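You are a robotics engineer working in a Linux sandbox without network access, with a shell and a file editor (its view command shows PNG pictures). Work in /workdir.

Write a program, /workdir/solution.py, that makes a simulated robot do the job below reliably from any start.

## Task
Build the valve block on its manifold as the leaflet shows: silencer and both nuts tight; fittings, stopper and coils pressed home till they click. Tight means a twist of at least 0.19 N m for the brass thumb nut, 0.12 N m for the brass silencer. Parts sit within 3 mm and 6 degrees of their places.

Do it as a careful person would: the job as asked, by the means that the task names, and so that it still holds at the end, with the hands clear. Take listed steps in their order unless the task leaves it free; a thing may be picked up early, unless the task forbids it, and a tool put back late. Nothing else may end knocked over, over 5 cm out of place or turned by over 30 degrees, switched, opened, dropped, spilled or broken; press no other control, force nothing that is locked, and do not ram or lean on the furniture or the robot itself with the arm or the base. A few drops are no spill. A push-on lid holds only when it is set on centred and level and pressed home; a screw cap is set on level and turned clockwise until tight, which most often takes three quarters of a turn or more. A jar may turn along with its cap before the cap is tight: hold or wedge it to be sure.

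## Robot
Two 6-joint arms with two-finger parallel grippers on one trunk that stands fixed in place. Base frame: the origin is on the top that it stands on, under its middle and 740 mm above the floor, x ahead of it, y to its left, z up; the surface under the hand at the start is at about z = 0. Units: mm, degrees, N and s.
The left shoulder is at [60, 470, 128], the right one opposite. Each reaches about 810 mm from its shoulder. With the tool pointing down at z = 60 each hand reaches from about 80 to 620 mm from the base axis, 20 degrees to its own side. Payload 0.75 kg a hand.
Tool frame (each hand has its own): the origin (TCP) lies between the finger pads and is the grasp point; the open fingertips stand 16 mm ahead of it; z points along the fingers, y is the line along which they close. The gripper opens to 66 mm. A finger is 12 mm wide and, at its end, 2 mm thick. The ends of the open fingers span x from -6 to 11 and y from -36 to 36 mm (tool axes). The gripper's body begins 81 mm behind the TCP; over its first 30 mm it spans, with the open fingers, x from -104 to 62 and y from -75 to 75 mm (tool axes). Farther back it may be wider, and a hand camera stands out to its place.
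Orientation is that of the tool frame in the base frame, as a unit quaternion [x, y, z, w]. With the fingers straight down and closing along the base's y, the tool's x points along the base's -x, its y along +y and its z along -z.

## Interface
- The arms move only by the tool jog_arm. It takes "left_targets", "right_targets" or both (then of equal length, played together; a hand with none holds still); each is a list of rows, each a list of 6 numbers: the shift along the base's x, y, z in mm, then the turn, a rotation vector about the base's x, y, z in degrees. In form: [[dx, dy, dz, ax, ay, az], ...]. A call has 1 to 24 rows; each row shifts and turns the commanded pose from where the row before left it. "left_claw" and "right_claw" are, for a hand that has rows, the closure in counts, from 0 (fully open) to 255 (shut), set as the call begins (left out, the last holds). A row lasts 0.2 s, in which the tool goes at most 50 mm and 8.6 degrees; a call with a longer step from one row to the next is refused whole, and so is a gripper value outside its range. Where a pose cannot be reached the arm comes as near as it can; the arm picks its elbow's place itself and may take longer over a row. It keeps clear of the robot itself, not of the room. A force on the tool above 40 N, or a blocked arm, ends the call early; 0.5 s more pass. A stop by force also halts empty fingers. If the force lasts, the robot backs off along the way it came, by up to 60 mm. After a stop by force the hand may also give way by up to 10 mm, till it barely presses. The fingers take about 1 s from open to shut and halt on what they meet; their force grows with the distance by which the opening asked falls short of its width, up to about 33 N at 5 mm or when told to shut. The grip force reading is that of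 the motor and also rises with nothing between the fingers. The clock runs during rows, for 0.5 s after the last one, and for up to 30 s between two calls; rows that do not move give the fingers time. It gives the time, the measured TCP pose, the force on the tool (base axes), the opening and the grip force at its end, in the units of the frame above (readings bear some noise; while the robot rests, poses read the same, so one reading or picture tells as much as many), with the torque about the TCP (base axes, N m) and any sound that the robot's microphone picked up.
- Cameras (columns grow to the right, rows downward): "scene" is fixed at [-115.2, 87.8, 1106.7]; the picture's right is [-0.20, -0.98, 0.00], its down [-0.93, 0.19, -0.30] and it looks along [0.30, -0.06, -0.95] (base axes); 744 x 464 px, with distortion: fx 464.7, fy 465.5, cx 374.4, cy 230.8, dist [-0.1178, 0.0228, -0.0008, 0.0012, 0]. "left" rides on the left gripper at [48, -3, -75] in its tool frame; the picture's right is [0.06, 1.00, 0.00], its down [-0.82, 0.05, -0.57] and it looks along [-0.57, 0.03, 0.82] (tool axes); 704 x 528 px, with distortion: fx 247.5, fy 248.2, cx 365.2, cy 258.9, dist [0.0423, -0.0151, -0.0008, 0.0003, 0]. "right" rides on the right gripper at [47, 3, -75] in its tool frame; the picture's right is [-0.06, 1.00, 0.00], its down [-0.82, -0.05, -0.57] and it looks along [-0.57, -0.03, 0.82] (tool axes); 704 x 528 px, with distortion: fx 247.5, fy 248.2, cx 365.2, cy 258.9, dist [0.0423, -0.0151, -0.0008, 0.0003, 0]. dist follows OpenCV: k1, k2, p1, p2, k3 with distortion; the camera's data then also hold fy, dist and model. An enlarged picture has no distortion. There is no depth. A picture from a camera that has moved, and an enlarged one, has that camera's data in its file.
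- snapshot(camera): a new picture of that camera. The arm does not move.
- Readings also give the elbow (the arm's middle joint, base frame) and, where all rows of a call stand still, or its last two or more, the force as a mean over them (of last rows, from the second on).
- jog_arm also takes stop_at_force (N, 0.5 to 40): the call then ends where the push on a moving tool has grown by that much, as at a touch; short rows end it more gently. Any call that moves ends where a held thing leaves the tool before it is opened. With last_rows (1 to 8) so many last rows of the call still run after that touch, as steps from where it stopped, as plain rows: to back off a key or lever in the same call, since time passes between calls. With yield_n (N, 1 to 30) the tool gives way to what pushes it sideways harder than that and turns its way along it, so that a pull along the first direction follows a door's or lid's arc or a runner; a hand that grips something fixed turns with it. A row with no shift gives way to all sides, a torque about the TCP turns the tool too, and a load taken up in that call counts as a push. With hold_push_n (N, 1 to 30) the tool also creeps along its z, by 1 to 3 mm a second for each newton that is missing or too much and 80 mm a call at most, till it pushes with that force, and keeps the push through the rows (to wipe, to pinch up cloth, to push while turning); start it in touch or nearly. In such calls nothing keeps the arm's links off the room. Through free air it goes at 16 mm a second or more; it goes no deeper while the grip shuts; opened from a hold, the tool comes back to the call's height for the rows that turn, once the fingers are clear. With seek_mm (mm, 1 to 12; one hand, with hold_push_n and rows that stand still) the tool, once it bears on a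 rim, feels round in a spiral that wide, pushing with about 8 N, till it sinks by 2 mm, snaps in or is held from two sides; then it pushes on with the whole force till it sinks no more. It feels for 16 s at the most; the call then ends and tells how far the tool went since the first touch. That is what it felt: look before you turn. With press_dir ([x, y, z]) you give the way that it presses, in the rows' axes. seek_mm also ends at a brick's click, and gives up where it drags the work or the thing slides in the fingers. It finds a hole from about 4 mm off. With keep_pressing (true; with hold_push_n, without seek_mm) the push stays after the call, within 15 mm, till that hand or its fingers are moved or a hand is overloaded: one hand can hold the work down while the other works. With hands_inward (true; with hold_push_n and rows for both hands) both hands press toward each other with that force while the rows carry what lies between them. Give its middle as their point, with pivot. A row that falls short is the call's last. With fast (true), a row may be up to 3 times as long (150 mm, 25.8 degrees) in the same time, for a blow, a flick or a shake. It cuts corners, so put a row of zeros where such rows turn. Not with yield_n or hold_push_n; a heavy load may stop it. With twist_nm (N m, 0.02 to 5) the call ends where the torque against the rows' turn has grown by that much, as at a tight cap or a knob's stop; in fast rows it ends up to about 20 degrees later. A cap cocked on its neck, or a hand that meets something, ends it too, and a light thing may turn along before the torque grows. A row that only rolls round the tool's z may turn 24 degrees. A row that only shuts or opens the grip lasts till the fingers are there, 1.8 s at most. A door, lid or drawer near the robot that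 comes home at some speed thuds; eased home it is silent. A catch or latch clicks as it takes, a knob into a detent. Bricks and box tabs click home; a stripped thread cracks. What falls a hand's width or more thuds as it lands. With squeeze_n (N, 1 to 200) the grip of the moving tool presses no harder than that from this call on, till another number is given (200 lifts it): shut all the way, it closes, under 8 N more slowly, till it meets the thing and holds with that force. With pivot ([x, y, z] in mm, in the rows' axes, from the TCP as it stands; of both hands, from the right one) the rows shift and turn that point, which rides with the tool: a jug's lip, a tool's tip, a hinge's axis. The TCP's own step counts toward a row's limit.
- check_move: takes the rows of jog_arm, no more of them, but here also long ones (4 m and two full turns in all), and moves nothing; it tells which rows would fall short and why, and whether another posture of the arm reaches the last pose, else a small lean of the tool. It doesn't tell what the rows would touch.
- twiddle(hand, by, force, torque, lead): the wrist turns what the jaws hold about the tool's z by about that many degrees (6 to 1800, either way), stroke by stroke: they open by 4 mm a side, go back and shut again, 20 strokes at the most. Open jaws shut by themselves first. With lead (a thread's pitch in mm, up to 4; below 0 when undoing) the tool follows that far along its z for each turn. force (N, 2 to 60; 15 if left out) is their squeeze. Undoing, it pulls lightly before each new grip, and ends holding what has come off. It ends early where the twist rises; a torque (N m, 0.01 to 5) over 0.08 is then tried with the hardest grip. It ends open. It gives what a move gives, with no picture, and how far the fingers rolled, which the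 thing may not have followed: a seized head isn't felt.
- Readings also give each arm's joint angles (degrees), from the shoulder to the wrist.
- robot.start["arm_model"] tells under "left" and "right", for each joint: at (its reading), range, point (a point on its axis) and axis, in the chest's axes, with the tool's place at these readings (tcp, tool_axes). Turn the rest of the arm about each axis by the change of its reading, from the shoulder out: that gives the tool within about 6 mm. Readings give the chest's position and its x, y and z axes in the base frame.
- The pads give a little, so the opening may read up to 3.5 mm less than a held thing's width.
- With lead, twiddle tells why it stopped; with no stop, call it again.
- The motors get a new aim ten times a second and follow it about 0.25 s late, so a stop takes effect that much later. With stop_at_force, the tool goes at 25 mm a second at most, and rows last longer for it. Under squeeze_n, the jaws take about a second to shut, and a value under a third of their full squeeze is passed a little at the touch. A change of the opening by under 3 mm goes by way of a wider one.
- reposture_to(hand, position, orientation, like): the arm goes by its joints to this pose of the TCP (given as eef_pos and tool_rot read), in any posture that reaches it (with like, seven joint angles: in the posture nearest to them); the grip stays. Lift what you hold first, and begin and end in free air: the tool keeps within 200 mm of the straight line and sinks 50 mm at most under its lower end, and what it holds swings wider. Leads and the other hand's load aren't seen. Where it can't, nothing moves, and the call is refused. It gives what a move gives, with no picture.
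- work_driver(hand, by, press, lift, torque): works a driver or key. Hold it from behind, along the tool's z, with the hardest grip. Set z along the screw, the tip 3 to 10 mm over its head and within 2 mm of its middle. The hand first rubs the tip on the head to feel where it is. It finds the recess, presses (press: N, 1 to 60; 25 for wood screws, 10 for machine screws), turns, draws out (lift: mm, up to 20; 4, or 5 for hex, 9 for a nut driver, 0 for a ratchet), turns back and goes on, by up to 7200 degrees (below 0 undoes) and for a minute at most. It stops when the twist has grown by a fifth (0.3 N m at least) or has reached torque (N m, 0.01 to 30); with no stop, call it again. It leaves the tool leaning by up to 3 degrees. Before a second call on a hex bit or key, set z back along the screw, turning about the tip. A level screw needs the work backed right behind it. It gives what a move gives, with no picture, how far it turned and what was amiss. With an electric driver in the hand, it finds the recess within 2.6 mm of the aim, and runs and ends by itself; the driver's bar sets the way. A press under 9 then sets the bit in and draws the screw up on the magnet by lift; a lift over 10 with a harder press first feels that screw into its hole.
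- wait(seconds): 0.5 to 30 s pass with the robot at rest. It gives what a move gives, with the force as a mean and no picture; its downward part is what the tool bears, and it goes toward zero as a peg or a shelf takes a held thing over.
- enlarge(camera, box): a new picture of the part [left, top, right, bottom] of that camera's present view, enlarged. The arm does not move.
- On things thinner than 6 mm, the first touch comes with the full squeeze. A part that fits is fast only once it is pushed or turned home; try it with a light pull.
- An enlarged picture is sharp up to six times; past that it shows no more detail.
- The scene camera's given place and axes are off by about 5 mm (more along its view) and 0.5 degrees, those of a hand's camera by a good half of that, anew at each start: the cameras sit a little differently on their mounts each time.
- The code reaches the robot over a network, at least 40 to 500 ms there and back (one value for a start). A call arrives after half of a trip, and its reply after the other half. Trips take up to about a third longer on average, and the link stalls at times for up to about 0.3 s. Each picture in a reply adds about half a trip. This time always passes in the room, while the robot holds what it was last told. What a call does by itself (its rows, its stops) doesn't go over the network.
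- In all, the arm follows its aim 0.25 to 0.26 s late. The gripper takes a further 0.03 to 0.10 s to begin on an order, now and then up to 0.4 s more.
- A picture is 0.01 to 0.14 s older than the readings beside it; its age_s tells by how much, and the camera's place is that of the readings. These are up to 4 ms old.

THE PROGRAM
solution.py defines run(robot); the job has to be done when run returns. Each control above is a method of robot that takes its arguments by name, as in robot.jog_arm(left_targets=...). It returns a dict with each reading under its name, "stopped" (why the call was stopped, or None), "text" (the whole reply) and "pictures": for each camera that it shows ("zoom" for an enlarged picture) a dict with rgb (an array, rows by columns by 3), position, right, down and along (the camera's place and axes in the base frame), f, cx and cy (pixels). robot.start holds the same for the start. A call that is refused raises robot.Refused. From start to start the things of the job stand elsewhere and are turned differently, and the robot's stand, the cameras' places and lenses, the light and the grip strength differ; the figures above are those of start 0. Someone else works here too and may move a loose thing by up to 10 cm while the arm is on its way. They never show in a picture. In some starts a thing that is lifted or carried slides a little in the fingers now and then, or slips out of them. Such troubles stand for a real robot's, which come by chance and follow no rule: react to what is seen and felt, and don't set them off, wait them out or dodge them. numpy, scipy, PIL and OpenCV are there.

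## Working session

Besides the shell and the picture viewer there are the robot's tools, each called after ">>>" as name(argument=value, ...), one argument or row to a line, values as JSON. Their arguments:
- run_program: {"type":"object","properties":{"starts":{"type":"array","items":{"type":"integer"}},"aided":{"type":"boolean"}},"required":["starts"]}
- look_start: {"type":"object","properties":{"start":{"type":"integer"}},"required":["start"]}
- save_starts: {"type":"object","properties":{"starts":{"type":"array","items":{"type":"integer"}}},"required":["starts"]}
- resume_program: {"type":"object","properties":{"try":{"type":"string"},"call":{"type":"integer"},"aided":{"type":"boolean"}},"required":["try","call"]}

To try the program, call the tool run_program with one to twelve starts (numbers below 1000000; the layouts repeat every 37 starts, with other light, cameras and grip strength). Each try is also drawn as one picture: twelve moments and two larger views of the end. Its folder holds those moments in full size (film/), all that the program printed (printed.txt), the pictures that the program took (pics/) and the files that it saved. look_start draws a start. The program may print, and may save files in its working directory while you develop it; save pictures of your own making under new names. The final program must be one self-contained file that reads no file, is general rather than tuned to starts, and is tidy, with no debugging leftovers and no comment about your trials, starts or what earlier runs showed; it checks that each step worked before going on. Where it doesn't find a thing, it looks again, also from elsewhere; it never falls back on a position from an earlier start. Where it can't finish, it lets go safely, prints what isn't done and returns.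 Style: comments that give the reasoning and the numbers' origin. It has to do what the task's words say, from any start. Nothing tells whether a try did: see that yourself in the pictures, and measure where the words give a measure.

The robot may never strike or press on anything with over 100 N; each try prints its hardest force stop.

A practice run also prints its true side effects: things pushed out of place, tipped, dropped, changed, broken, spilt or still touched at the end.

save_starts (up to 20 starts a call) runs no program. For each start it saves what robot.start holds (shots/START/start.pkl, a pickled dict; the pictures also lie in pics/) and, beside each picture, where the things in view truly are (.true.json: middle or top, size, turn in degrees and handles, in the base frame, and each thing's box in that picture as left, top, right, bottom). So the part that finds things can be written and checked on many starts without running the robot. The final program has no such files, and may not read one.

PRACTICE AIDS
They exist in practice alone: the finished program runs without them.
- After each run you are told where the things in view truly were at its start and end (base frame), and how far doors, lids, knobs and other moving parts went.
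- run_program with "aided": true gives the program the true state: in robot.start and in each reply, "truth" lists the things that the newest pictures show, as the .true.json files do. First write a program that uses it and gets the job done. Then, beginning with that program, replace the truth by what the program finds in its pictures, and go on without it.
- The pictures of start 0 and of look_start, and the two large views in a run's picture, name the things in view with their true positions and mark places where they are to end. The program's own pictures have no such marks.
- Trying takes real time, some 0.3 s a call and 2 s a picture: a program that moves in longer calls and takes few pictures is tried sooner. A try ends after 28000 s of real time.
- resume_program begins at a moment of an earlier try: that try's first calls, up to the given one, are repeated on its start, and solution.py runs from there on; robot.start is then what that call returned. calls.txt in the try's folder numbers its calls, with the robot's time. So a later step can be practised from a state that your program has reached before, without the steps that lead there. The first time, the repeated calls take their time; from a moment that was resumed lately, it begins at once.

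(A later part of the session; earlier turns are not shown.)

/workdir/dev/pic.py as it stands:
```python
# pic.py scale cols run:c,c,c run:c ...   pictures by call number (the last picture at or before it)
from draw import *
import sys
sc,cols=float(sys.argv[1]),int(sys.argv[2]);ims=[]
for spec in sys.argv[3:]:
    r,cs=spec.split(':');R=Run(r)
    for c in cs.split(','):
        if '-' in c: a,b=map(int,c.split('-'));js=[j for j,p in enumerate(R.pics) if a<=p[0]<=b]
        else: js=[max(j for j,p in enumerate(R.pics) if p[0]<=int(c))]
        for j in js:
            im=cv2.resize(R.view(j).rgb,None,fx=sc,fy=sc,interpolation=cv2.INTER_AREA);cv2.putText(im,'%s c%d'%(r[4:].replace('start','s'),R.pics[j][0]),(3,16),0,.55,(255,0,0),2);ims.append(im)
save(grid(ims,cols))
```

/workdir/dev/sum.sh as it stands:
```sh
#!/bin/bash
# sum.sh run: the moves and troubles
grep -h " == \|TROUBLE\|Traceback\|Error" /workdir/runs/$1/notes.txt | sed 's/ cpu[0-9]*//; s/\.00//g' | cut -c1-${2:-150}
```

>>> run_program(
  starts=[1,3,2,4,6,8,14,15,16,17,19,20],
)

```text
start 1: the program ran to its end; ended at 1617 s after 1127 calls; force stops 0; side effects: none; picture: runs/025_start1/film.png
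truly, at the start (base frame, mm): orange seal plate middle [105.0, -90.0, 4.0], turned -147.0 degrees; orange seal plate middle [378.0, 60.0, 4.0], turned 33.0 degrees; orange seal plate middle [296.0, 321.0, 4.0], turned -149.0 degrees; orange seal plate middle [494.0, 224.0, 4.0], turned -150.0 degrees; blue valve middle [172.0, 379.0, 23.0], turned 55.0 degrees; green valve middle [370.0, 212.0, 23.0], turned -2.0 degrees; yellow valve middle [218.0, 146.0, 23.0], turned -71.0 degrees; white blanking block middle [255.0, 72.0, 14.0], turned 99.0 degrees; clamping strap middle [428.0, 220.0, 5.0], turned -91.0 degrees; black coil middle [394.0, -100.0, 13.0], turned 124.0 degrees; black coil middle [155.0, -324.0, 13.0], turned -154.0 degrees; black coil middle [108.0, -324.0, 13.0], turned 164.0 degrees; brass thumb nut middle [198.0, -92.0, 9.0], turned -8.0 degrees; brass thumb nut middle [338.0, -291.0, 9.0], turned 14.0 degrees; blue air fitting middle [343.0, -353.0, 16.0], turned -42.0 degrees; blue air fitting middle [173.0, -53.0, 16.0], turned -169.0 degrees
truly, at the end (base frame, mm): orange seal plate middle [311.0, -49.0, 30.0], turned -90.0 degrees; orange seal plate middle [311.0, -133.0, 30.0], turned 90.0 degrees; orange seal plate middle [311.0, -7.0, 30.0], turned -90.0 degrees; orange seal plate middle [311.0, -91.0, 30.0], turned -90.0 degrees; blue valve middle [311.0, -7.0, 57.0], turned -90.0 degrees; green valve middle [311.0, -49.0, 57.0], turned -90.0 degrees; yellow valve middle [311.0, -91.0, 57.0], turned -90.0 degrees; white blanking block middle [311.0, -133.0, 48.0], turned 90.0 degrees; clamping strap middle [298.0, -69.0, 67.0], turned 90.0 degrees; black coil middle [327.0, -7.0, 75.0], turned -101.0 degrees; black coil middle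 [327.0, -49.0, 75.0], turned 163.0 degrees; black coil middle [327.0, -91.0, 75.0], turned 90.0 degrees; brass thumb nut middle [299.0, 30.0, 81.0], turned -18.0 degrees; brass thumb nut middle [299.0, -170.0, 81.0], turned -59.0 degrees; blue air fitting middle [263.0, -49.0, 32.0], turned 11.0 degrees; blue air fitting middle [263.0, -7.0, 32.0], turned -170.0 degrees
The valve block is built.

start 3: the program ran to its end; ended at 1518 s after 1246 calls; force stops 0; side effects: none; picture: runs/025_start3/film.png
truly, at the start (base frame, mm): orange seal plate middle [179.0, -2.0, 4.0], turned -66.0 degrees; orange seal plate middle [421.0, 30.0, 4.0], turned 72.0 degrees; orange seal plate middle [58.0, 321.0, 4.0], turned 100.0 degrees; orange seal plate middle [92.0, 51.0, 4.0], turned -119.0 degrees; blue valve middle [209.0, 266.0, 23.0], turned 46.0 degrees; green valve middle [285.0, 291.0, 23.0], turned 36.0 degrees; yellow valve middle [322.0, 163.0, 23.0], turned 19.0 degrees; white blanking block middle [230.0, 84.0, 14.0], turned -57.0 degrees; clamping strap middle [419.0, 212.0, 5.0], turned -80.0 degrees; black coil middle [330.0, -328.0, 13.0], turned -18.0 degrees; black coil middle [385.0, -385.0, 13.0], turned 73.0 degrees; black coil middle [88.0, -147.0, 13.0], turned -170.0 degrees; brass thumb nut middle [424.0, -161.0, 9.0], turned -9.0 degrees; brass thumb nut middle [155.0, -136.0, 9.0], turned 105.0 degrees; blue air fitting middle [421.0, -45.0, 16.0], turned -85.0 degrees; blue air fitting middle [186.0, -74.0, 16.0], turned -115.0 degrees
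truly, at the end (base frame, mm): orange seal plate middle [311.0, -7.0, 30.0], turned 91.0 degrees; orange seal plate middle [311.0, -49.0, 30.0], turned 90.0 degrees; orange seal plate middle [311.0, -133.0, 30.0], turned 91.0 degrees; orange seal plate middle [311.0, -91.0, 30.0], turned 90.0 degrees; blue valve middle [311.0, -7.0, 57.0], turned -90.0 degrees; green valve middle [311.0, -50.0, 57.0], turned -90.0 degrees; yellow valve middle [311.0, -91.0, 57.0], turned -90.0 degrees; white blanking block middle [311.0, -133.0, 48.0], turned -89.0 degrees; clamping strap middle [299.0, -70.0, 67.0], turned -90.0 degrees; black coil middle [327.0, -7.0, 75.0], turned 117.0 degrees; black coil middle [327.0, -91.0, 75.0], turned 57.0 degrees; black coil middle [327.0, -50.0, 75.0], turned 101.0 degrees; brass thumb nut middle [299.0, 30.0, 81.0], turned -12.0 degrees; brass thumb nut middle [299.0, -170.0, 81.0], turned 59.0 degrees; blue air fitting middle [263.0, -91.0, 32.0], turned -80.0 degrees; blue air fitting middle [263.0, -7.0, 32.0], turned -117.0 degrees
The valve block is built.

start 2: the program ran to its end; ended at 1673 s after 1034 calls; force stops 0; side effects: none; picture: runs/025_start2/film.png
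truly, at the start (base frame, mm): orange seal plate middle [576.0, 248.0, 4.0], turned -9.0 degrees; orange seal plate middle [258.0, 192.0, 4.0], turned 18.0 degrees; orange seal plate middle [193.0, 325.0, 4.0], turned -84.0 degrees; orange seal plate middle [159.0, 107.0, 4.0], turned -23.0 degrees; blue valve middle [144.0, 0.0, 23.0], turned 138.0 degrees; green valve middle [426.0, 87.0, 23.0], turned -147.0 degrees; yellow valve middle [291.0, 294.0, 23.0], turned 96.0 degrees; white blanking block middle [97.0, 272.0, 14.0], turned -105.0 degrees; clamping strap middle [425.0, 261.0, 5.0], turned -92.0 degrees; black coil middle [291.0, -237.0, 13.0], turned 161.0 degrees; black coil middle [425.0, -166.0, 13.0], turned 175.0 degrees; black coil middle [384.0, -302.0, 13.0], turned 169.0 degrees; brass thumb nut middle [391.0, -9.0, 9.0], turned 88.0 degrees; brass thumb nut middle [190.0, -128.0, 9.0], turned -85.0 degrees; blue air fitting middle [402.0, -413.0, 16.0], turned -162.0 degrees; blue air fitting middle [356.0, -197.0, 16.0], turned 68.0 degrees
truly, at the end (base frame, mm): orange seal plate middle [311.0, -83.0, 30.0], turned -90.0 degrees; orange seal plate middle [311.0, 44.0, 30.0], turned 90.0 degrees; orange seal plate middle [311.0, -41.0, 30.0], turned -90.0 degrees; orange seal plate middle [311.0, 1.0, 30.0], turned 90.0 degrees; blue valve middle [311.0, 43.0, 57.0], turned -91.0 degrees; green valve middle [311.0, 1.0, 57.0], turned -90.0 degrees; yellow valve middle [311.0, -41.0, 57.0], turned -91.0 degrees; white blanking block middle [311.0, -82.0, 48.0], turned -90.0 degrees; clamping strap middle [299.0, -19.0, 67.0], turned -90.0 degrees; black coil middle [327.0, -41.0, 75.0], turned 115.0 degrees; black coil middle [327.0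, 43.0, 75.0], turned 145.0 degrees; black coil middle [327.0, 1.0, 75.0], turned 136.0 degrees; brass thumb nut middle [299.0, 80.0, 81.0], turned 8.0 degrees; brass thumb nut middle [299.0, -120.0, 81.0], turned -133.0 degrees; blue air fitting middle [263.0, 1.0, 32.0], turned -102.0 degrees; blue air fitting middle [263.0, 43.0, 32.0], turned 97.0 degrees
The valve block is built.

start 4: the program ran to its end; ended at 1551 s after 1147 calls; force stops 0; side effects: none; picture: runs/025_start4/film.png
truly, at the start (base frame, mm): orange seal plate middle [184.0, 88.0, 4.0], turned 114.0 degrees; orange seal plate middle [88.0, 336.0, 4.0], turned 10.0 degrees; orange seal plate middle [170.0, -17.0, 4.0], turned 145.0 degrees; orange seal plate middle [188.0, 226.0, 4.0], turned -17.0 degrees; blue valve middle [312.0, 189.0, 23.0], turned -52.0 degrees; green valve middle [410.0, 6.0, 23.0], turned -25.0 degrees; yellow valve middle [81.0, 41.0, 23.0], turned 1.0 degrees; white blanking block middle [311.0, 276.0, 14.0], turned 64.0 degrees; clamping strap middle [463.0, 367.0, 5.0], turned -111.0 degrees; black coil middle [288.0, -260.0, 13.0], turned 152.0 degrees; black coil middle [102.0, -327.0, 13.0], turned -58.0 degrees; black coil middle [403.0, -248.0, 13.0], turned 92.0 degrees; brass thumb nut middle [440.0, -134.0, 9.0], turned -141.0 degrees; brass thumb nut middle [318.0, -510.0, 9.0], turned -167.0 degrees; blue air fitting middle [192.0, -174.0, 16.0], turned -167.0 degrees; blue air fitting middle [359.0, -281.0, 16.0], turned 169.0 degrees
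truly, at the end (base frame, mm): orange seal plate middle [311.0, -49.0, 30.0], turned 90.0 degrees; orange seal plate middle [311.0, -133.0, 30.0], turned 91.0 degrees; orange seal plate middle [311.0, -7.0, 30.0], turned 90.0 degrees; orange seal plate middle [311.0, -91.0, 30.0], turned -90.0 degrees; blue valve middle [311.0, -7.0, 57.0], turned -90.0 degrees; green valve middle [311.0, -49.0, 57.0], turned -90.0 degrees; yellow valve middle [311.0, -91.0, 57.0], turned -90.0 degrees; white blanking block middle [311.0, -133.0, 48.0], turned 90.0 degrees; clamping strap middle [299.0, -69.0, 67.0], turned 90.0 degrees; black coil middle [327.0, -7.0, 75.0], turned -88.0 degrees; black coil middle [327.0, -91.0, 75.0], turned -133.0 degrees; black coil middle [327.0, -49.0, 75.0], turned 47.0 degrees; brass thumb nut middle [299.0, -170.0, 81.0], turned 149.0 degrees; brass thumb nut middle [299.0, 30.0, 81.0], turned -139.0 degrees; blue air fitting middle [263.0, -91.0, 32.0], turned -152.0 degrees; blue air fitting middle [263.0, -7.0, 32.0], turned -146.0 degrees
The valve block is built.

start 6: the program ran to its end; ended at 1920 s after 1129 calls; force stops 0; side effects: none; picture: runs/025_start6/film.png
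truly, at the start (base frame, mm): orange seal plate middle [203.0, 65.0, 4.0], turned -38.0 degrees; orange seal plate middle [198.0, 279.0, 4.0], turned -158.0 degrees; orange seal plate middle [291.0, 302.0, 4.0], turned 9.0 degrees; orange seal plate middle [281.0, 181.0, 4.0], turned 24.0 degrees; blue valve middle [377.0, 140.0, 23.0], turned -131.0 degrees; green valve middle [170.0, -62.0, 23.0], turned -155.0 degrees; yellow valve middle [221.0, 401.0, 23.0], turned -29.0 degrees; white blanking block middle [382.0, -79.0, 14.0], turned 119.0 degrees; clamping strap middle [383.0, 376.0, 5.0], turned -176.0 degrees; black coil middle [370.0, -216.0, 13.0], turned -116.0 degrees; black coil middle [399.0, -145.0, 13.0], turned 148.0 degrees; black coil middle [166.0, -309.0, 13.0], turned 86.0 degrees; brass thumb nut middle [444.0, 52.0, 9.0], turned 168.0 degrees; brass thumb nut middle [482.0, -375.0, 9.0], turned 66.0 degrees; blue air fitting middle [112.0, -21.0, 16.0], turned -14.0 degrees; blue air fitting middle [352.0, -256.0, 16.0], turned -109.0 degrees
truly, at the end (base frame, mm): orange seal plate middle [311.0, -40.0, 30.0], turned -90.0 degrees; orange seal plate middle [311.0, 2.0, 30.0], turned -90.0 degrees; orange seal plate middle [311.0, -83.0, 30.0], turned -90.0 degrees; orange seal plate middle [311.0, 43.0, 30.0], turned 89.0 degrees; blue valve middle [310.0, 43.0, 57.0], turned -90.0 degrees; green valve middle [311.0, 1.0, 57.0], turned -90.0 degrees; yellow valve middle [311.0, -41.0, 57.0], turned -90.0 degrees; white blanking block middle [311.0, -83.0, 48.0], turned 90.0 degrees; clamping strap middle [299.0, -20.0, 67.0], turned 90.0 degrees; black coil middle [327.0, 1.0, 75.0], turned -163.0 degrees; black coil middle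 [326.0, 43.0, 75.0], turned 133.0 degrees; black coil middle [327.0, -41.0, 75.0], turned 25.0 degrees; brass thumb nut middle [299.0, 80.0, 81.0], turned 152.0 degrees; brass thumb nut middle [299.0, -120.0, 81.0], turned 76.0 degrees; blue air fitting middle [263.0, 43.0, 32.0], turned -53.0 degrees; blue air fitting middle [263.0, 1.0, 32.0], turned -65.0 degrees
The valve block is built.

start 8: the program ran to its end; ended at 1701 s after 1016 calls; force stops 0; side effects: none; picture: runs/025_start8/film.png
truly, at the start (base frame, mm): orange seal plate middle [381.0, 405.0, 4.0], turned 114.0 degrees; orange seal plate middle [280.0, 341.0, 4.0], turned -137.0 degrees; orange seal plate middle [249.0, 212.0, 4.0], turned 17.0 degrees; orange seal plate middle [486.0, 372.0, 4.0], turned -26.0 degrees; blue valve middle [178.0, 35.0, 23.0], turned 68.0 degrees; green valve middle [196.0, 217.0, 23.0], turned 171.0 degrees; yellow valve middle [419.0, 56.0, 23.0], turned 106.0 degrees; white blanking block middle [437.0, -48.0, 14.0], turned 132.0 degrees; clamping strap middle [398.0, 217.0, 5.0], turned -96.0 degrees; black coil middle [231.0, 121.0, 13.0], turned -168.0 degrees; black coil middle [404.0, -108.0, 13.0], turned -61.0 degrees; black coil middle [347.0, -160.0, 13.0], turned -136.0 degrees; brass thumb nut middle [357.0, -377.0, 9.0], turned -32.0 degrees; brass thumb nut middle [291.0, -177.0, 9.0], turned 80.0 degrees; blue air fitting middle [370.0, -289.0, 16.0], turned -41.0 degrees; blue air fitting middle [416.0, 10.0, 16.0], turned -85.0 degrees
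truly, at the end (base frame, mm): orange seal plate middle [311.0, 51.0, 30.0], turned 91.0 degrees; orange seal plate middle [311.0, 94.0, 30.0], turned -90.0 degrees; orange seal plate middle [311.0, -33.0, 30.0], turned -89.0 degrees; orange seal plate middle [311.0, 9.0, 30.0], turned -90.0 degrees; blue valve middle [311.0, 93.0, 57.0], turned -89.0 degrees; green valve middle [311.0, 51.0, 57.0], turned -91.0 degrees; yellow valve middle [311.0, 9.0, 57.0], turned -90.0 degrees; white blanking block middle [311.0, -33.0, 48.0], turned 90.0 degrees; clamping strap middle [299.0, 30.0, 67.0], turned -90.0 degrees; black coil middle [327.0, 93.0, 75.0], turned 178.0 degrees; black coil middle [327.0, 51.0, 75.0], turned -117.0 degrees; black coil middle [327.0, 9.0, 75.0], turned -165.0 degrees; brass thumb nut middle [299.0, 130.0, 81.0], turned -33.0 degrees; brass thumb nut middle [299.0, -70.0, 81.0], turned 76.0 degrees; blue air fitting middle [263.0, 51.0, 32.0], turned 5.0 degrees; blue air fitting middle [263.0, 93.0, 32.0], turned -114.0 degrees
The valve block is built.

start 14: the program ran to its end; ended at 1736 s after 1192 calls; force stops 0; side effects: none; picture: runs/025_start14/film.png
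truly, at the start (base frame, mm): orange seal plate middle [289.0, 251.0, 4.0], turned 26.0 degrees; orange seal plate middle [-35.0, 160.0, 4.0], turned -10.0 degrees; orange seal plate middle [433.0, 429.0, 4.0], turned 9.0 degrees; orange seal plate middle [175.0, 320.0, 4.0], turned -89.0 degrees; blue valve middle [89.0, 142.0, 23.0], turned -19.0 degrees; green valve middle [184.0, 419.0, 23.0], turned -33.0 degrees; yellow valve middle [276.0, 477.0, 23.0], turned 179.0 degrees; white blanking block middle [288.0, 326.0, 14.0], turned 145.0 degrees; clamping strap middle [364.0, 258.0, 5.0], turned 101.0 degrees; black coil middle [154.0, 153.0, 13.0], turned -125.0 degrees; black coil middle [6.0, -93.0, 13.0], turned -171.0 degrees; black coil middle [357.0, -95.0, 13.0], turned -35.0 degrees; brass thumb nut middle [341.0, -330.0, 9.0], turned -88.0 degrees; brass thumb nut middle [336.0, 17.0, 9.0], turned -31.0 degrees; blue air fitting middle [158.0, 201.0, 16.0], turned -23.0 degrees; blue air fitting middle [235.0, -144.0, 16.0], turned -85.0 degrees
truly, at the end (base frame, mm): orange seal plate middle [261.0, 59.0, 30.0], turned 90.0 degrees; orange seal plate middle [261.0, 17.0, 30.0], turned -90.0 degrees; orange seal plate middle [261.0, 101.0, 30.0], turned 90.0 degrees; orange seal plate middle [261.0, 143.0, 30.0], turned -90.0 degrees; blue valve middle [261.0, 143.0, 57.0], turned -90.0 degrees; green valve middle [261.0, 101.0, 57.0], turned -90.0 degrees; yellow valve middle [260.0, 59.0, 57.0], turned -90.0 degrees; white blanking block middle [261.0, 17.0, 48.0], turned 90.0 degrees; clamping strap middle [249.0, 80.0, 67.0], turned 90.0 degrees; black coil middle [277.0, 144.0, 75.0], turned -127.0 degrees; black coil middle [276.0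, 59.0, 75.0], turned 67.0 degrees; black coil middle [277.0, 101.0, 75.0], turned 22.0 degrees; brass thumb nut middle [249.0, -20.0, 81.0], turned -93.0 degrees; brass thumb nut middle [249.0, 180.0, 81.0], turned -95.0 degrees; blue air fitting middle [213.0, 143.0, 32.0], turned -40.0 degrees; blue air fitting middle [213.0, 101.0, 32.0], turned -50.0 degrees
The valve block is built.

start 15: the program ran to its end; ended at 1633 s after 1022 calls; force stops 0; side effects: none; picture: runs/025_start15/film.png
truly, at the start (base frame, mm): orange seal plate middle [202.0, 18.0, 4.0], turned -104.0 degrees; orange seal plate middle [402.0, 289.0, 4.0], turned 111.0 degrees; orange seal plate middle [500.0, 258.0, 4.0], turned -22.0 degrees; orange seal plate middle [209.0, 292.0, 4.0], turned -133.0 degrees; blue valve middle [243.0, 419.0, 23.0], turned 80.0 degrees; green valve middle [404.0, 163.0, 23.0], turned -46.0 degrees; yellow valve middle [329.0, 162.0, 23.0], turned 173.0 degrees; white blanking block middle [454.0, 87.0, 14.0], turned 159.0 degrees; clamping strap middle [400.0, 424.0, 5.0], turned -150.0 degrees; black coil middle [221.0, -137.0, 13.0], turned 158.0 degrees; black coil middle [473.0, -72.0, 13.0], turned -33.0 degrees; black coil middle [267.0, 23.0, 13.0], turned -88.0 degrees; brass thumb nut middle [474.0, -143.0, 9.0], turned -11.0 degrees; blue air fitting middle [376.0, -253.0, 16.0], turned 166.0 degrees; blue air fitting middle [488.0, -199.0, 16.0], turned 162.0 degrees; blue air fitting middle [303.0, -468.0, 16.0], turned -39.0 degrees
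truly, at the end (base frame, mm): orange seal plate middle [361.0, -41.0, 30.0], turned -90.0 degrees; orange seal plate middle [361.0, 1.0, 30.0], turned 90.0 degrees; orange seal plate middle [361.0, -83.0, 30.0], turned -90.0 degrees; orange seal plate middle [361.0, 43.0, 30.0], turned -90.0 degrees; blue valve middle [360.0, 43.0, 57.0], turned -89.0 degrees; green valve middle [361.0, 1.0, 57.0], turned -90.0 degrees; yellow valve middle [361.0, -41.0, 57.0], turned -90.0 degrees; white blanking block middle [361.0, -83.0, 48.0], turned -89.0 degrees; clamping strap middle [348.0, -19.0, 67.0], turned 90.0 degrees; black coil middle [377.0, 1.0, 75.0], turned 98.0 degrees; black coil middle [377.0, -41.0, 75.0], turned -93.0 degrees; black coil middle [376.0, 44.0, 75.0], turned -103.0 degrees; brass thumb nut middle [349.0, 80.0, 81.0], turned -17.0 degrees; brass thumb nut middle [349.0, -120.0, 81.0], turned -102.0 degrees; blue air fitting middle [313.0, 43.0, 32.0], turned -150.0 degrees; blue air fitting middle [313.0, -41.0, 32.0], turned 162.0 degrees
The valve block is built.

start 16: the program ran to its end; ended at 807 s after 581 calls; force stops 0; side effects: none; picture: runs/025_start16/film.png
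truly, at the start (base frame, mm): orange seal plate middle [300.0, 423.0, 4.0], turned -140.0 degrees; orange seal plate middle [434.0, 108.0, 4.0], turned 43.0 degrees; orange seal plate middle [458.0, 431.0, 4.0], turned 159.0 degrees; orange seal plate middle [421.0, 183.0, 4.0], turned -69.0 degrees; blue valve middle [101.0, 35.0, 23.0], turned 15.0 degrees; green valve middle [449.0, -4.0, 23.0], turned -52.0 degrees; yellow valve middle [447.0, 283.0, 23.0], turned 118.0 degrees; white blanking block middle [66.0, 336.0, 14.0], turned 19.0 degrees; clamping strap middle [159.0, 251.0, 5.0], turned 9.0 degrees; black coil middle [149.0, -31.0, 13.0], turned -19.0 degrees; black coil middle [456.0, -274.0, 13.0], turned 14.0 degrees; black coil middle [419.0, -357.0, 13.0], turned 160.0 degrees; brass thumb nut middle [373.0, 133.0, 9.0], turned 177.0 degrees; brass thumb nut middle [156.0, -310.0, 9.0], turned -112.0 degrees; blue air fitting middle [296.0, -230.0, 16.0], turned -57.0 degrees; blue air fitting middle [395.0, -220.0, 16.0], turned 28.0 degrees
truly, at the end (base frame, mm): orange seal plate middle [311.0, 1.0, 30.0], turned -90.0 degrees; orange seal plate middle [311.0, 43.0, 30.0], turned -90.0 degrees; orange seal plate middle [311.0, -83.0, 30.0], turned 90.0 degrees; orange seal plate middle [311.0, -41.0, 30.0], turned -90.0 degrees; blue valve middle [311.0, 43.0, 57.0], turned -90.0 degrees; green valve middle [311.0, 1.0, 57.0], turned -90.0 degrees; yellow valve middle [311.0, -41.0, 57.0], turned -90.0 degrees; white blanking block middle [66.0, 336.0, 14.0], turned 19.0 degrees; clamping strap middle [435.0, -24.0, 5.0], turned -89.0 degrees; black coil middle [149.0, -31.0, 13.0], turned -19.0 degrees; black coil middle [456.0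, -274.0, 13.0], turned 14.0 degrees; black coil middle [419.0, -357.0, 13.0], turned 160.0 degrees; brass thumb nut middle [373.0, 133.0, 9.0], turned 177.0 degrees; brass thumb nut middle [156.0, -310.0, 9.0], turned -112.0 degrees; blue air fitting middle [263.0, 1.0, 32.0], turned -31.0 degrees; blue air fitting middle [263.0, 43.0, 32.0], turned 57.0 degrees
Stopped: the blanking block could not be fitted.
Not done: blanking block, strap, left nut, right nut, coil 1, coil 2, coil 3.

start 17: the program ran to its end; ended at 1758 s after 1217 calls; force stops 0; side effects: none; picture: runs/025_start17/film.png
truly, at the start (base frame, mm): orange seal plate middle [110.0, 179.0, 4.0], turned 77.0 degrees; orange seal plate middle [511.0, 370.0, 4.0], turned 144.0 degrees; orange seal plate middle [362.0, 146.0, 4.0], turned 126.0 degrees; orange seal plate middle [8.0, 299.0, 4.0], turned -141.0 degrees; blue valve middle [335.0, 253.0, 23.0], turned -165.0 degrees; green valve middle [368.0, 523.0, 23.0], turned -161.0 degrees; yellow valve middle [291.0, 358.0, 23.0], turned -157.0 degrees; white blanking block middle [355.0, -25.0, 14.0], turned 130.0 degrees; clamping strap middle [406.0, 363.0, 5.0], turned -94.0 degrees; black coil middle [342.0, -105.0, 13.0], turned -164.0 degrees; black coil middle [125.0, 40.0, 13.0], turned -69.0 degrees; black coil middle [110.0, -218.0, 13.0], turned 55.0 degrees; brass thumb nut middle [267.0, -372.0, 9.0], turned -16.0 degrees; brass thumb nut middle [504.0, -221.0, 9.0], turned 177.0 degrees; blue air fitting middle [89.0, -327.0, 16.0], turned -16.0 degrees; blue air fitting middle [288.0, -150.0, 16.0], turned 116.0 degrees
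truly, at the end (base frame, mm): orange seal plate middle [261.0, 143.0, 30.0], turned 90.0 degrees; orange seal plate middle [261.0, 17.0, 30.0], turned 90.0 degrees; orange seal plate middle [261.0, 101.0, 30.0], turned 91.0 degrees; orange seal plate middle [261.0, 59.0, 30.0], turned -89.0 degrees; blue valve middle [261.0, 143.0, 57.0], turned -90.0 degrees; green valve middle [261.0, 101.0, 57.0], turned -90.0 degrees; yellow valve middle [261.0, 59.0, 57.0], turned -90.0 degrees; white blanking block middle [261.0, 17.0, 48.0], turned 90.0 degrees; clamping strap middle [249.0, 81.0, 67.0], turned 90.0 degrees; black coil middle [277.0, 101.0, 75.0], turned -88.0 degrees; black coil middle [277.0, 143.0, 75.0], turned -54.0 degrees; black coil middle [277.0, 59.0, 75.0], turned -18.0 degrees; brass thumb nut middle [249.0, -20.0, 81.0], turned -3.0 degrees; brass thumb nut middle [249.0, 180.0, 81.0], turned -170.0 degrees; blue air fitting middle [213.0, 59.0, 32.0], turned -53.0 degrees; blue air fitting middle [213.0, 101.0, 32.0], turned 145.0 degrees
The valve block is built.

start 19: the program ran to its end; ended at 1701 s after 1204 calls; force stops 0; side effects: none; picture: runs/025_start19/film.png
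truly, at the start (base frame, mm): orange seal plate middle [329.0, 65.0, 4.0], turned -1.0 degrees; orange seal plate middle [181.0, 517.0, 4.0], turned -169.0 degrees; orange seal plate middle [123.0, 327.0, 4.0], turned 99.0 degrees; orange seal plate middle [361.0, 494.0, 4.0], turned 53.0 degrees; blue valve middle [93.0, 232.0, 23.0], turned -67.0 degrees; green valve middle [45.0, 110.0, 23.0], turned -85.0 degrees; yellow valve middle [401.0, 55.0, 23.0], turned 116.0 degrees; white blanking block middle [210.0, 374.0, 14.0], turned -132.0 degrees; clamping strap middle [376.0, 261.0, 5.0], turned -93.0 degrees; black coil middle [319.0, -175.0, 13.0], turned 45.0 degrees; black coil middle [252.0, -285.0, 13.0], turned -44.0 degrees; black coil middle [392.0, -139.0, 13.0], turned 72.0 degrees; brass thumb nut middle [369.0, -244.0, 9.0], turned 51.0 degrees; brass thumb nut middle [364.0, -83.0, 9.0], turned -149.0 degrees; blue air fitting middle [-4.0, -183.0, 16.0], turned 18.0 degrees; blue air fitting middle [130.0, -355.0, 16.0], turned 137.0 degrees
truly, at the end (base frame, mm): orange seal plate middle [261.0, 51.0, 30.0], turned 90.0 degrees; orange seal plate middle [261.0, -33.0, 30.0], turned -90.0 degrees; orange seal plate middle [261.0, 9.0, 30.0], turned -89.0 degrees; orange seal plate middle [261.0, 93.0, 30.0], turned 90.0 degrees; blue valve middle [261.0, 93.0, 57.0], turned -90.0 degrees; green valve middle [261.0, 51.0, 57.0], turned -90.0 degrees; yellow valve middle [261.0, 9.0, 57.0], turned -90.0 degrees; white blanking block middle [262.0, -33.0, 48.0], turned -90.0 degrees; clamping strap middle [249.0, 31.0, 67.0], turned 90.0 degrees; black coil middle [277.0, 93.0, 75.0], turned 105.0 degrees; black coil middle [277.0, 9.0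, 75.0], turned -90.0 degrees; black coil middle [277.0, 51.0, 75.0], turned 26.0 degrees; brass thumb nut middle [249.0, -70.0, 81.0], turned 48.0 degrees; brass thumb nut middle [249.0, 130.0, 81.0], turned 121.0 degrees; blue air fitting middle [213.0, 51.0, 32.0], turned -12.0 degrees; blue air fitting middle [213.0, 9.0, 32.0], turned 142.0 degrees
The valve block is built.

start 20: the program ran to its end; ended at 1771 s after 1212 calls; force stops 0; side effects: none; picture: runs/025_start20/film.png
truly, at the start (base frame, mm): orange seal plate middle [131.0, 283.0, 4.0], turned 30.0 degrees; orange seal plate middle [260.0, 120.0, 4.0], turned 14.0 degrees; orange seal plate middle [230.0, 422.0, 4.0], turned -142.0 degrees; orange seal plate middle [302.0, 425.0, 4.0], turned -33.0 degrees; blue valve middle [260.0, 286.0, 23.0], turned -179.0 degrees; green valve middle [208.0, 46.0, 23.0], turned 147.0 degrees; yellow valve middle [326.0, 343.0, 23.0], turned 52.0 degrees; white blanking block middle [544.0, 290.0, 14.0], turned 27.0 degrees; clamping strap middle [407.0, 188.0, 5.0], turned 125.0 degrees; black coil middle [222.0, -33.0, 13.0], turned -89.0 degrees; black coil middle [487.0, -51.0, 13.0], turned 65.0 degrees; black coil middle [264.0, -69.0, 13.0], turned -27.0 degrees; brass thumb nut middle [226.0, -201.0, 9.0], turned 162.0 degrees; brass thumb nut middle [481.0, -243.0, 9.0], turned 91.0 degrees; blue air fitting middle [113.0, -292.0, 16.0], turned -68.0 degrees; blue air fitting middle [508.0, -171.0, 16.0], turned 53.0 degrees
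truly, at the end (base frame, mm): orange seal plate middle [361.0, 43.0, 30.0], turned 90.0 degrees; orange seal plate middle [361.0, 1.0, 30.0], turned 90.0 degrees; orange seal plate middle [361.0, -83.0, 30.0], turned -89.0 degrees; orange seal plate middle [361.0, -41.0, 30.0], turned 91.0 degrees; blue valve middle [361.0, 43.0, 57.0], turned -90.0 degrees; green valve middle [361.0, 1.0, 57.0], turned -90.0 degrees; yellow valve middle [361.0, -41.0, 57.0], turned -91.0 degrees; white blanking block middle [361.0, -83.0, 48.0], turned 91.0 degrees; clamping strap middle [348.0, -19.0, 67.0], turned 90.0 degrees; black coil middle [377.0, 43.0, 75.0], turned -28.0 degrees; black coil middle [377.0, -41.0, 75.0], turned 20.0 degrees; black coil middle [377.0, 1.0, 75.0], turned -13.0 degrees; brass thumb nut middle [349.0, -120.0, 81.0], turned 137.0 degrees; brass thumb nut middle [349.0, 80.0, 81.0], turned 106.0 degrees; blue air fitting middle [313.0, 1.0, 32.0], turned -71.0 degrees; blue air fitting middle [313.0, -41.0, 32.0], turned 53.0 degrees
The valve block is built.
```

```bash
cd /workdir/dev; ./sum.sh 025_start16 | tail -22; for s in 1 3 2 4 6 8 14 15 17 19 20; do echo "-- $s"; grep -h "TROUBLE\|Traceback" ../runs/025_start$s/notes.txt | cut -c1-140; done; cat tw.py
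```

```text
c304 t426 == fitting 3 fitting @(186.6 -232.4 -0.4 h-0 t0) right lean 0 w 15 cost 1.45 home
c333 t454 == stopper stopper @(211.5 -472.6 -1.1 h0 t0) right lean 0 w 15 cost 10.34 home
c362 t489 == seal 1 seal @(442.5 103.2 -0.5 h132 t0) left lean 10 w 22 cost 13.49 home
c391 t539 == seal 2 seal @(312.6 419.4 -3.3 h129 t0) left lean 0 w 22 cost 2.78 home
c413 t575 == seal 3 seal @(431.5 178.9 -1.5 h20 t0) left lean 0 w 22 cost 5.28 home
c433 t602 == seal 4 seal @(468.4 426.6 -0.6 h68 t0) left lean 15 w 56 cost 28.96 home
c460 t635 == blue valve blue valve @(106.5 36.2 -2.8 h104 t0) left lean 5 w 56 cost 10.93 home
c482 t666 == green valve green valve @(457.8 -7.8 -2.0 h37 t0) right lean 10 w 22 cost 12.75 home
c505 t703 == yellow valve yellow valve @(455.1 277.6 -1.5 h-153 t1) left lean 0 w 22 cost 6.85 home
c545 t743 == blanking block blanking block @(68.0 336.9 -3.9 h108 t0) left lean 10 w 22 cost 32.48 @(170.0 60.0 0.0 h-30 t0)
c549 t751 TROUBLE the blanking block does not lie as it seemed to
c558 t755 == blanking block strap @(168.8 249.3 -2.4 h98 t0) left lean 15 w 18 cost 11 @(440.0 -30.0 0.0 h180 t0)
c579 t785 TROUBLE no hand can get at the blanking block
c579 t785 TROUBLE no hand can get at the blanking block
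c579 t785 TROUBLE no hand can get at the blanking block
c579 t785 TROUBLE no hand can get at the blanking block
c579 t785 TROUBLE no hand can get at the blanking block
c579 t785 TROUBLE no hand can get at the blanking block
c579 t785 TROUBLE no hand can get at the blanking block
c579 t785 TROUBLE no hand can get at the blanking block
c579 t785 TROUBLE no hand can get at the blanking block
c579 t785 TROUBLE no hand can get at the blanking block
-- 1
c598 t823 cpu45 TROUBLE the left arm is too short
-- 3
-- 2
c559 t851 cpu43 TROUBLE the green valve slipped out of the fingers
c661 t1021 cpu53 TROUBLE the fingers stopped 5 mm from their place at the thumb nut
-- 4
-- 6
c80 t137 cpu23 TROUBLE the silencer is gone from its place
c701 t1190 cpu56 TROUBLE the strap did not go in
-- 8
c499 t807 cpu41 TROUBLE the yellow valve does not lie as it seemed to
c580 t956 cpu47 TROUBLE the thumb nut is gone from its place
-- 14
c318 t470 cpu34 TROUBLE the right arm is too short
c574 t800 cpu49 TROUBLE the left arm was stopped: the pose is out of its reach
c595 t813 cpu49 TROUBLE the left arm was stopped on its way: the pose is out of its reach
-- 15
-- 17
c499 t638 cpu37 TROUBLE the fingers shut to 0 mm on the seal
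c504 t644 cpu38 TROUBLE the seal is gone from its place
c770 t1066 cpu52 TROUBLE the strap did not go in
-- 19
c795 t1038 cpu52 TROUBLE the strap did not go in
-- 20
# tw.py run calrun a b point: tool relative to the nut, in tool axes
from draw import *
import sys
R=Run(sys.argv[2]);log=pickle.load(open('/workdir/runs/'+sys.argv[1]+'/log.pkl','rb'));N=carry(R.M,eval(sys.argv[5]))
for i in range(int(sys.argv[3]),min(len(log),int(sys.argv[4])+1)):
    n,k,r=log[i]
    y=[x['yaw'] for x in r.get('truth',[]) if norm(vec(*x['centre'][:2])-N[:2])<40 and ('nut' in x['name'] or 'sil' in x['name'])]
    if 'left_opening' not in r or n not in('jog_arm','twiddle'): continue
    h='left' if any(x.startswith('left') for x in k) or k.get('hand')=='left' else 'right'
    a=R.A[h];a.read(r);T=a.true_pose();rows=np.array(k.get(h+'_targets',[[0]*6]));Q=T[:3,:3].T
    if a.opening<30: print(i,len(rows),'%.0f'%-rows.sum(0)[5],'o',a.opening,'nut',(Q@(N-T[:3,3])).round(1),'q5 %.0f'%a.q[5],'F',(Q@a.force).round(0),'T %.2f'%(-Q@a.torque)[2],y,(r['stopped'] or '')[18:50])
```

```bash
cd /workdir/dev && grep -n "^c54[0-9]\|^c55[0-9]" ../runs/025_start16/notes.txt | cut -c1-200; python3 pic.py 0.7 3 025_start16:545-557
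```

```text
293:c545 t743 cpu45 == blanking block blanking block @(68.0 336.9 -3.9 h108 t0) left lean 10.00 w 22 cost 32.48 @(170.0 60.0 0.0 h-30 t0)
294:c548 t751 cpu45 blob black [164. 424.  15.] 7.05 None
295:c549 t751 cpu45 pinpoint blanking block 0.84 0.92 @(75.5 334.5 29.3 h108 t180) [-0.04  0.08  0.08 -0.2  -0.09  0.04]
296:c549 t751 cpu45 TROUBLE the blanking block does not lie as it seemed to
297:c558 t755 cpu48 == blanking block strap @(168.8 249.3 -2.4 h98 t0) left lean 15.00 w 18 cost 11.00 @(440.0 -30.0 0.0 h180 t0)
```

View /tmp/m.png

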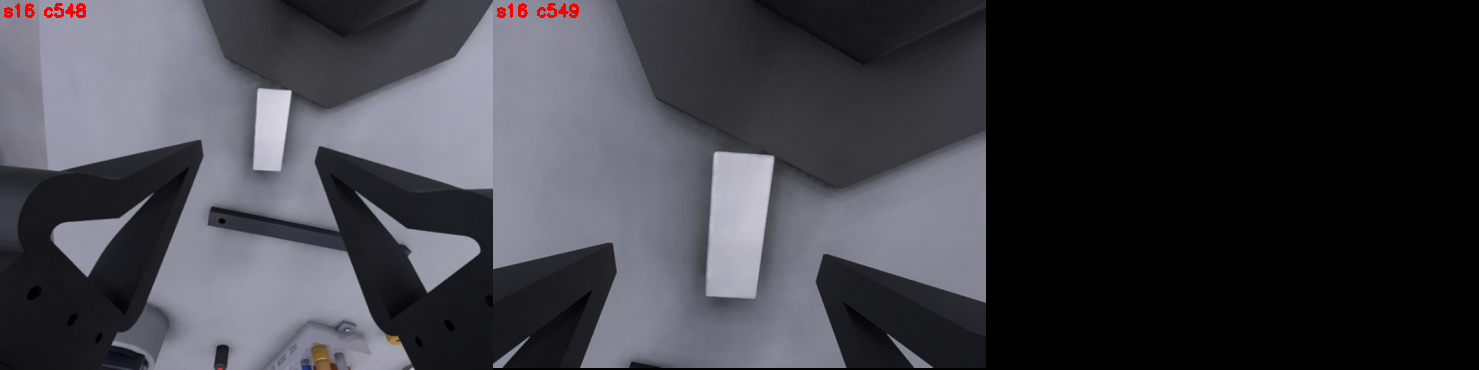

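```bash
cd /workdir/dev && for s in 6 17 19; do echo "--- $s"; awk '/== strap/{f=1} /== left nut/{f=0} f' ../runs/025_start$s/notes.txt | grep -v " try \|blob" | sed 's/ t[0-9]* cpu[0-9]*//; s/  */ /g' | cut -c1-150; done
```

```text
--- 6
c612 == strap strap @(385.8 376.8 -1.2 h93 t0) left lean 0.00 w 18 cost 4.11 home
c616 pinpoint strap 0.93 0.46 @(386.1 377.0 -1.3 h93 t0) [ 0.24 -0.31 -0.05 0.05 0. -0.29]
c619 gripped strap [0.23 0.51 1.11] 17.70 32.80
c622 in hand strap 0.99 144 [-1.7 0.71 0.66 0.13 -0.04 -0.12] 17.70
c622 sight 1.00 48 [-0.35 0.24 -0.05 0.04 0. -0.02]
c623 centred [-0.06 -0.19 25.36 0.01 0.06 -0.09]
c640 felt False [ 0.22 0.32 21.92 -3.5 4.11 0.92] tool [ 0.32 0.22 -0.03] 15 [-0.2 -0.4 23.1] [ 0.4 -0.2 23. ] [-0.7 0.9 0.2 0.2 22.8] [-1.2 -0.1 0.1 
c644 in hand strap 0.95 146 [-1.16 -0.02 -0.66 0.01 3.88 0.7 ] 17.70
c644 sight 1.00 50 [ 0.04 0.22 -0.37 0.01 0. -0.04]
c648 centred [ 0.43 0.18 22.97 -0.45 0.91 -0.04]
c655 felt False [ 1.1 0.72 22.91 -2.36 3.47 0.52] tool [ 0.7 1.11 -0.14] 5 [ 0.7 -0. 22.9] [ 0.9 0.5 22.8] [-1.4 -0.5 1. 0.4 22.8] [ 1.2 2.6 22.8] [-0
c659 in hand strap 0.99 146 [-0.92 -0.01 -0.31 -0.04 2.77 0.02] 17.70
c659 sight 1.00 49 [-0.19 0.07 -0.29 0.02 0.01 -0.04]
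c663 centred [ 0.24 1.36 23.44 -0.15 0.76 -0.04]
c671 felt False [-0.68 2.1 22.99 -1.58 4.3 0.34] tool [ 2.09 -0.66 -0.25] 6 [ 0.6 1.6 23.1] [ 0.5 3.1 22.7] [-0.2 -0.4 0.7 2.6 22.8] [ 0.3 4.6 22.8] [
c675 in hand strap 0.97 146 [-0.54 -0.01 -0.34 -0.04 2.05 -0.3 ] 17.70
c675 sight 1.00 48 [-0.1 0.16 -0.32 0.02 0. -0.02]
c679 centred [ 1.83 0.31 24.02 -0.33 1.5 0.14]
c686 felt False [ 2.7 6.58 22.72 -0.71 3.26 1.18] tool [ 6.42 2.81 -1.2 ] 5 [ 2.1 0.6 23.7] [ 1.7 1.9 23.1] [-0.7 -0.5 1.5 2.1 23.3] [ 2.1 4.7 22.8] [
c690 in hand strap 0.95 146 [-0.51 -0.01 -0.36 0.01 0.95 0.14] 17.70
c690 sight 1.00 48 [-0.27 0.15 -0.33 -0. 0.01 -0.02]
c694 centred [ 2.23 -0.07 26.62 -0.65 1.03 0. ]
c699 felt False [ 3.06 5.25 22.73 -0.34 2.33 0.41] tool [ 5.13 3.09 -1.01] 3 [ 3.6 0.5 23.5] [ 3.6 3.1 23. ] [ 1.2 0.6 3.5 3.4 23. ] [ 3.1 5.2 22.7]
c701 TROUBLE the strap did not go in
c704 in hand strap 0.93 147 [-0.34 0.02 -0.43 -0.06 1.16 -0.05] 17.70
c709 set down strap [ 3. 2.18 2.57 0.23 -0.08 0.35]
c713 == strap strap @(203.3 1.5 0.0 h180 t0) right lean 0.00 w 18 cost 3.52 home
c718 pinpoint strap 0.85 0.51 @(202.8 7.8 -0.7 h-180 t0) [ 0.47 -6.22 -0.68 -0.06 0. 0.43]
c721 gripped strap [ 1.28 -1.43 -1.67] 17.60 32.70
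c724 in hand strap 0.99 137 [-1.65 -0.4 -0.17 -0.12 -0.57 0.61] 17.60
c724 sight 1.00 50 [ 0.07 -0.19 0.01 -0.01 -0.01 -0.01]
c728 centred [ 0.17 1.33 29.2 0.16 0.5 -0.01]
c731 felt True [-0.92 0.55 0.91 -1.69 1.85 0.25] tool [-0.57 0.92 0.01] 1 [-0.2 2. 19.9] [-0.9 0.6 0.9]
c731 sunk [-0.92 0.55 0.91 -1.69 1.85 0.25]
c732 in hand strap 0.95 127 [-0.39 0.02 -0.29 0.01 -1.13 -0.1 ] 17.60
c732 before release [-0.39 -0.13 1.02 -0.59 1.87 0.27]
c732 pressed [-0.39 -0.13 1.02 -0.59 1.87 0.27] 
c737 sight 1.00 99 [ 0.2 -0.19 0.11 0.03 0.01 -0.05]
c737 height strap 0.90 148 0.00 [-0.33 0.2 0.04 -0.34 -0.22 0.17]
--- 17
c622 == strap strap @(404.5 360.7 -1.2 h176 t0) left lean 0.00 w 18 cost 4.68 home
c627 pinpoint strap 0.95 0.51 @(403.8 362.4 -2.6 h176 t0) [ 0.85 -1.71 -1.47 0.06 0.01 -0.08]
c630 gripped strap [-0.12 0.18 -1. ] 17.80 29.70
c634 in hand strap 0.97 146 [-1.34 -0.51 -0.74 0.02 0.5 0.06] 17.80
c634 sight 1.00 48 [-0.31 0.56 -0.36 0.08 0.02 0.02]
c638 centred [-1.26 -0. 25.73 0.33 0.93 0.23]
c657 felt False [-0.27 3.41 22.01 0.64 4.93 0.57] tool [ 3.41 -0.24 0.03] 17 [-2.3 -0.3 22.5] [-2.5 0.1 22.5] [ 1. 0.1 -2.1 0. 22.5] [-1.7 -0.2 22.3] 
c661 in hand strap 0.94 145 [-0.93 -0. -0.69 0.01 0.05 -0.07] 17.80
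c661 sight 1.00 49 [-0.28 0.53 -0.52 0.09 0.02 0.03]
c663 centred [ 0.41 -0.72 29.89 0.03 0.05 0.02]
c684 felt False [ 2.42 -4.17 21.7 -4.14 1.23 1.07] tool [-4.2 2.36 0.29] 19 [-0.1 0. 22.6] [-0.1 1.4 22.5] [ 0.4 -1.1 0.4 0.3 22.4] [-0.8 -0.6 0.3 0.2
c688 in hand strap 0.96 146 [-0.6 -0.01 -0.79 0.02 4.69 -0.13] 17.80
c688 sight 1.00 48 [-0.18 0.5 -0.38 0.06 0.01 0.01]
c692 centred [-0.69 0.03 26.84 0.1 -0.08 -0.1 ]
c709 felt False [ 3.57 0. 22.64 -1.25 -4.47 -1.41] tool [0.14 3.56 0.27] 15 [-1.2 -0.4 24.6] [-2.8 3.1 22.8] [-0.3 0.6 -1.9 2.4 22.6] [ 0.1 -0.5 -0.8 
c713 in hand strap 0.96 146 [-0.29 0.05 -0.23 -0.02 1.9 -0.11] 17.80
c713 sight 1.00 48 [-0.48 0.24 -0.37 0.03 0.02 0.01]
c717 centred [ 0.43 -0.57 30.13 -0.35 -0.54 -0.21]
c738 felt False [ 1.89 0.82 22.09 1.02 -4.68 -1.86] tool [0.91 1.84 0.06] 19 [ 0.8 -0.1 23.4] [-0.4 2.1 22.5] [-0.4 -1.4 -0.5 0.1 22.7] [ 0.9 -0.4 0.5
c742 in hand strap 0.99 146 [-0.21 -0.03 -0.7 0.04 -0.14 0.03] 17.80
c742 sight 1.00 47 [-0.47 0.22 -0.25 0.05 0.02 0.04]
c746 centred [ 0.11 -0.84 31.9 -0.69 -0.27 -0.1 ]
c768 felt False [-0.59 -0.09 21.93 0.33 0.01 -1.2 ] tool [-0.11 -0.59 0.01] 20 [ 0.5 -0.6 23.3] [-0.1 1.7 22.4] [-0.1 -0.8 0.4 0.1 22.2] [-1. -0.5 -0.
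c770 TROUBLE the strap did not go in
c774 in hand strap 0.99 145 [ 0.98 0.01 -1.1 -0.14 0.4 0.11] 17.80
c779 set down strap [-1.73 1.24 2.96 1.12 0.85 0.04]
c783 == strap strap @(347.6 62.2 0.0 h0 t0) left lean 0.00 w 18 cost 5.69 home
c787 pinpoint strap 0.89 0.53 @(347.4 58.1 -0.3 h0 t0) [-0.22 -4.1 -0.3 0.08 -0. 0.11]
c790 gripped strap [ 0.07 -0.63 -1.64] 17.50 29.80
c794 in hand strap 0.99 141 [-0.78 -0.56 1.12 0.08 -0.47 0.03] 17.50
c794 sight 1.00 50 [ 0.13 0.35 -0.31 0.04 -0.01 -0.07]
c795 centred [-0.05 -0.39 30.8 0.2 0.23 0.03]
c798 felt True [-0.73 1.86 8.63 3.18 1.65 0.16] tool [-1.85 0.74 0.1 ] 1 [-1. 1.2 18.4] [-0.7 1.9 8.6]
c799 sunk [-0.32 1.2 -0.76 0.88 0.31 0.09]
c800 in hand strap 0.91 124 [-0.22 0. -0.22 0.01 0.92 0.06] 17.50
c800 before release [-0.34 0.84 -0.6 -0. 0.33 -0. ]
c800 pressed [-0.34 0.84 -0.6 -0. 0.33 -0. ] 
c805 sight 0.99 97 [ 0.02 0.18 0.04 0.07 -0.04 -0.06]
c805 height strap 0.86 140 0.00 [-0.45 0.27 -0.23 -0.05 -0.43 0.09]
--- 19
c691 == strap strap @(380.1 262.5 -1.3 h176 t0) left lean 0.00 w 18 cost 3.79 home
c694 pinpoint strap 0.95 0.56 @(379.4 261.1 -0.2 h176 t0) [ 0.61 1.49 1.06 0.05 -0. 0.14]
c697 gripped strap [1.15 0.9 0.89] 17.30 32.80
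c700 in hand strap 0.98 144 [-0.85 0.25 0.05 0.13 0.1 0.04] 17.30
c700 sight 1.00 51 [-0.05 0.35 -0.18 0.05 -0. 0.01]
c704 centred [ 0.83 1.04 26.52 0.11 0.27 0. ]
c714 felt False [ 1.85 2.07 23.22 -1.49 3.92 2.45] tool [ 1.99 1.93 -0.17] 8 [ 2. 2.1 23.8] [ 2.2 3.2 23.5] [ 0.2 0.3 2.1 3.2 23.4] [ 2.3 4.4 23.4] [ 
c718 in hand strap 0.99 144 [-0.6 -0.01 -0.25 0.02 1.62 0.12] 17.30
c718 sight 1.00 54 [-0.17 0.93 -0.19 0.15 0.01 0.03]
c722 centred [ 0.51 0.89 24.62 0.07 0.22 0.03]
c736 felt False [ 3.64 -2.7 23.22 -4.06 -1.4 2.48] tool [-2.84 3.52 0.37] 12 [ 1.7 1.3 23.7] [ 1.7 2.6 23.4] [-0.3 -0.3 1.7 2.7 23.3] [ 1.4 3.8 23.3] 
c740 in hand strap 0.97 144 [-0.48 0.05 -0.3 0. 4.09 -0.38] 17.30
c740 sight 1.00 52 [-0.15 0.43 -0.45 0.05 0. -0. ]
c744 centred [ 0.96 0.15 25.7 0.22 -0.25 0.16]
c761 felt False [-5.07 -3.42 16.21 -2.41 1.01 2.57] tool [-3.18 -5.19 0.52] 15 [ 0.9 0.6 23.7] [ 1.1 2.1 23.4] [-0.8 -0.8 1. 2.2 23.3] [ 0.8 4.2 23.1]
c765 in hand strap 0.98 145 [-0.42 -0.02 -0.19 -0.03 7.71 -0.24] 17.30
c767 in hand strap 0.98 145 [-0.34 -0. -0. 0.01 0.13 0.01] 17.30
c767 sight 1.00 49 [-0.14 -0. -0.44 -0. 0. -0. ]
c771 centred [ 0.26 0.2 32.75 -0.82 -0.02 -0.04]
c793 felt False [-8.1 -1.25 12.51 -0.83 -1.34 -2.42] tool [-1.69 -8.02 0.19] 20 [-0.2 1.6 23.9] [-1. 3.9 23.4] [-0.3 0.5 -0.9 2.6 23.6] [ 0.5 -0.6 0.4
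c795 TROUBLE the strap did not go in
c798 in hand strap 0.98 151 [-0.45 -0.02 -0.37 0.25 0.55 1.03] 17.70
c803 set down strap [-1.83 -0.74 2.71 -0.19 0.21 0.1 ]
c807 == strap strap @(348.2 89.3 0.0 h180 t0) left lean 0.00 w 18 cost 5.87 home
c810 pinpoint strap 1.00 0.55 @(347.6 93.0 0.6 h-180 t0) [ 0.56 -3.76 0.65 -0.16 -0. 0.17]
c813 gripped strap [-0.39 0.47 -1.01] 17.70 33.30
c817 in hand strap 0.99 145 [-0.34 0.21 0.71 0.01 -0.48 -0.06] 17.70
c817 sight 1.00 52 [-0.24 0.13 -0.26 0.04 -0. 0.01]
c821 centred [ 0.38 0.5 32.57 1.44 0.04 0.15]
c827 felt True [-0.6 0.03 6.4 4.67 1.21 0.59] tool [-0.04 0.6 0.02] 4 [ 0.1 2.2 24.1] [-0.2 2.2 23.9] [ 0.5 -1.2 0.1 0.8 24. ] [-0.5 -0.6 -0.3 -0.1 15
c828 sunk [ 0.21 -0.61 -0. 0.54 0.06 0.71]
c829 in hand strap 0.91 135 [-0.1 0. -0.23 -0.01 0.42 0.31] 17.70
c829 before release [ 0.03 -0.07 -0.14 0.13 0.06 0.38]
c829 pressed [ 0.03 -0.07 -0.14 0.13 0.06 0.38] 
c834 sight 1.00 94 [-0.1 0.23 -0.13 0.11 -0.02 -0. ]
c834 height strap 0.90 139 0.00 [-0.05 0.15 0.2 -0.08 -0.11 0.34]
```

```bash
cd /workdir/dev && python3 pic.py 1.0 2 025_start6:616,622 025_start17:627,634
```

```text
(no output)
```

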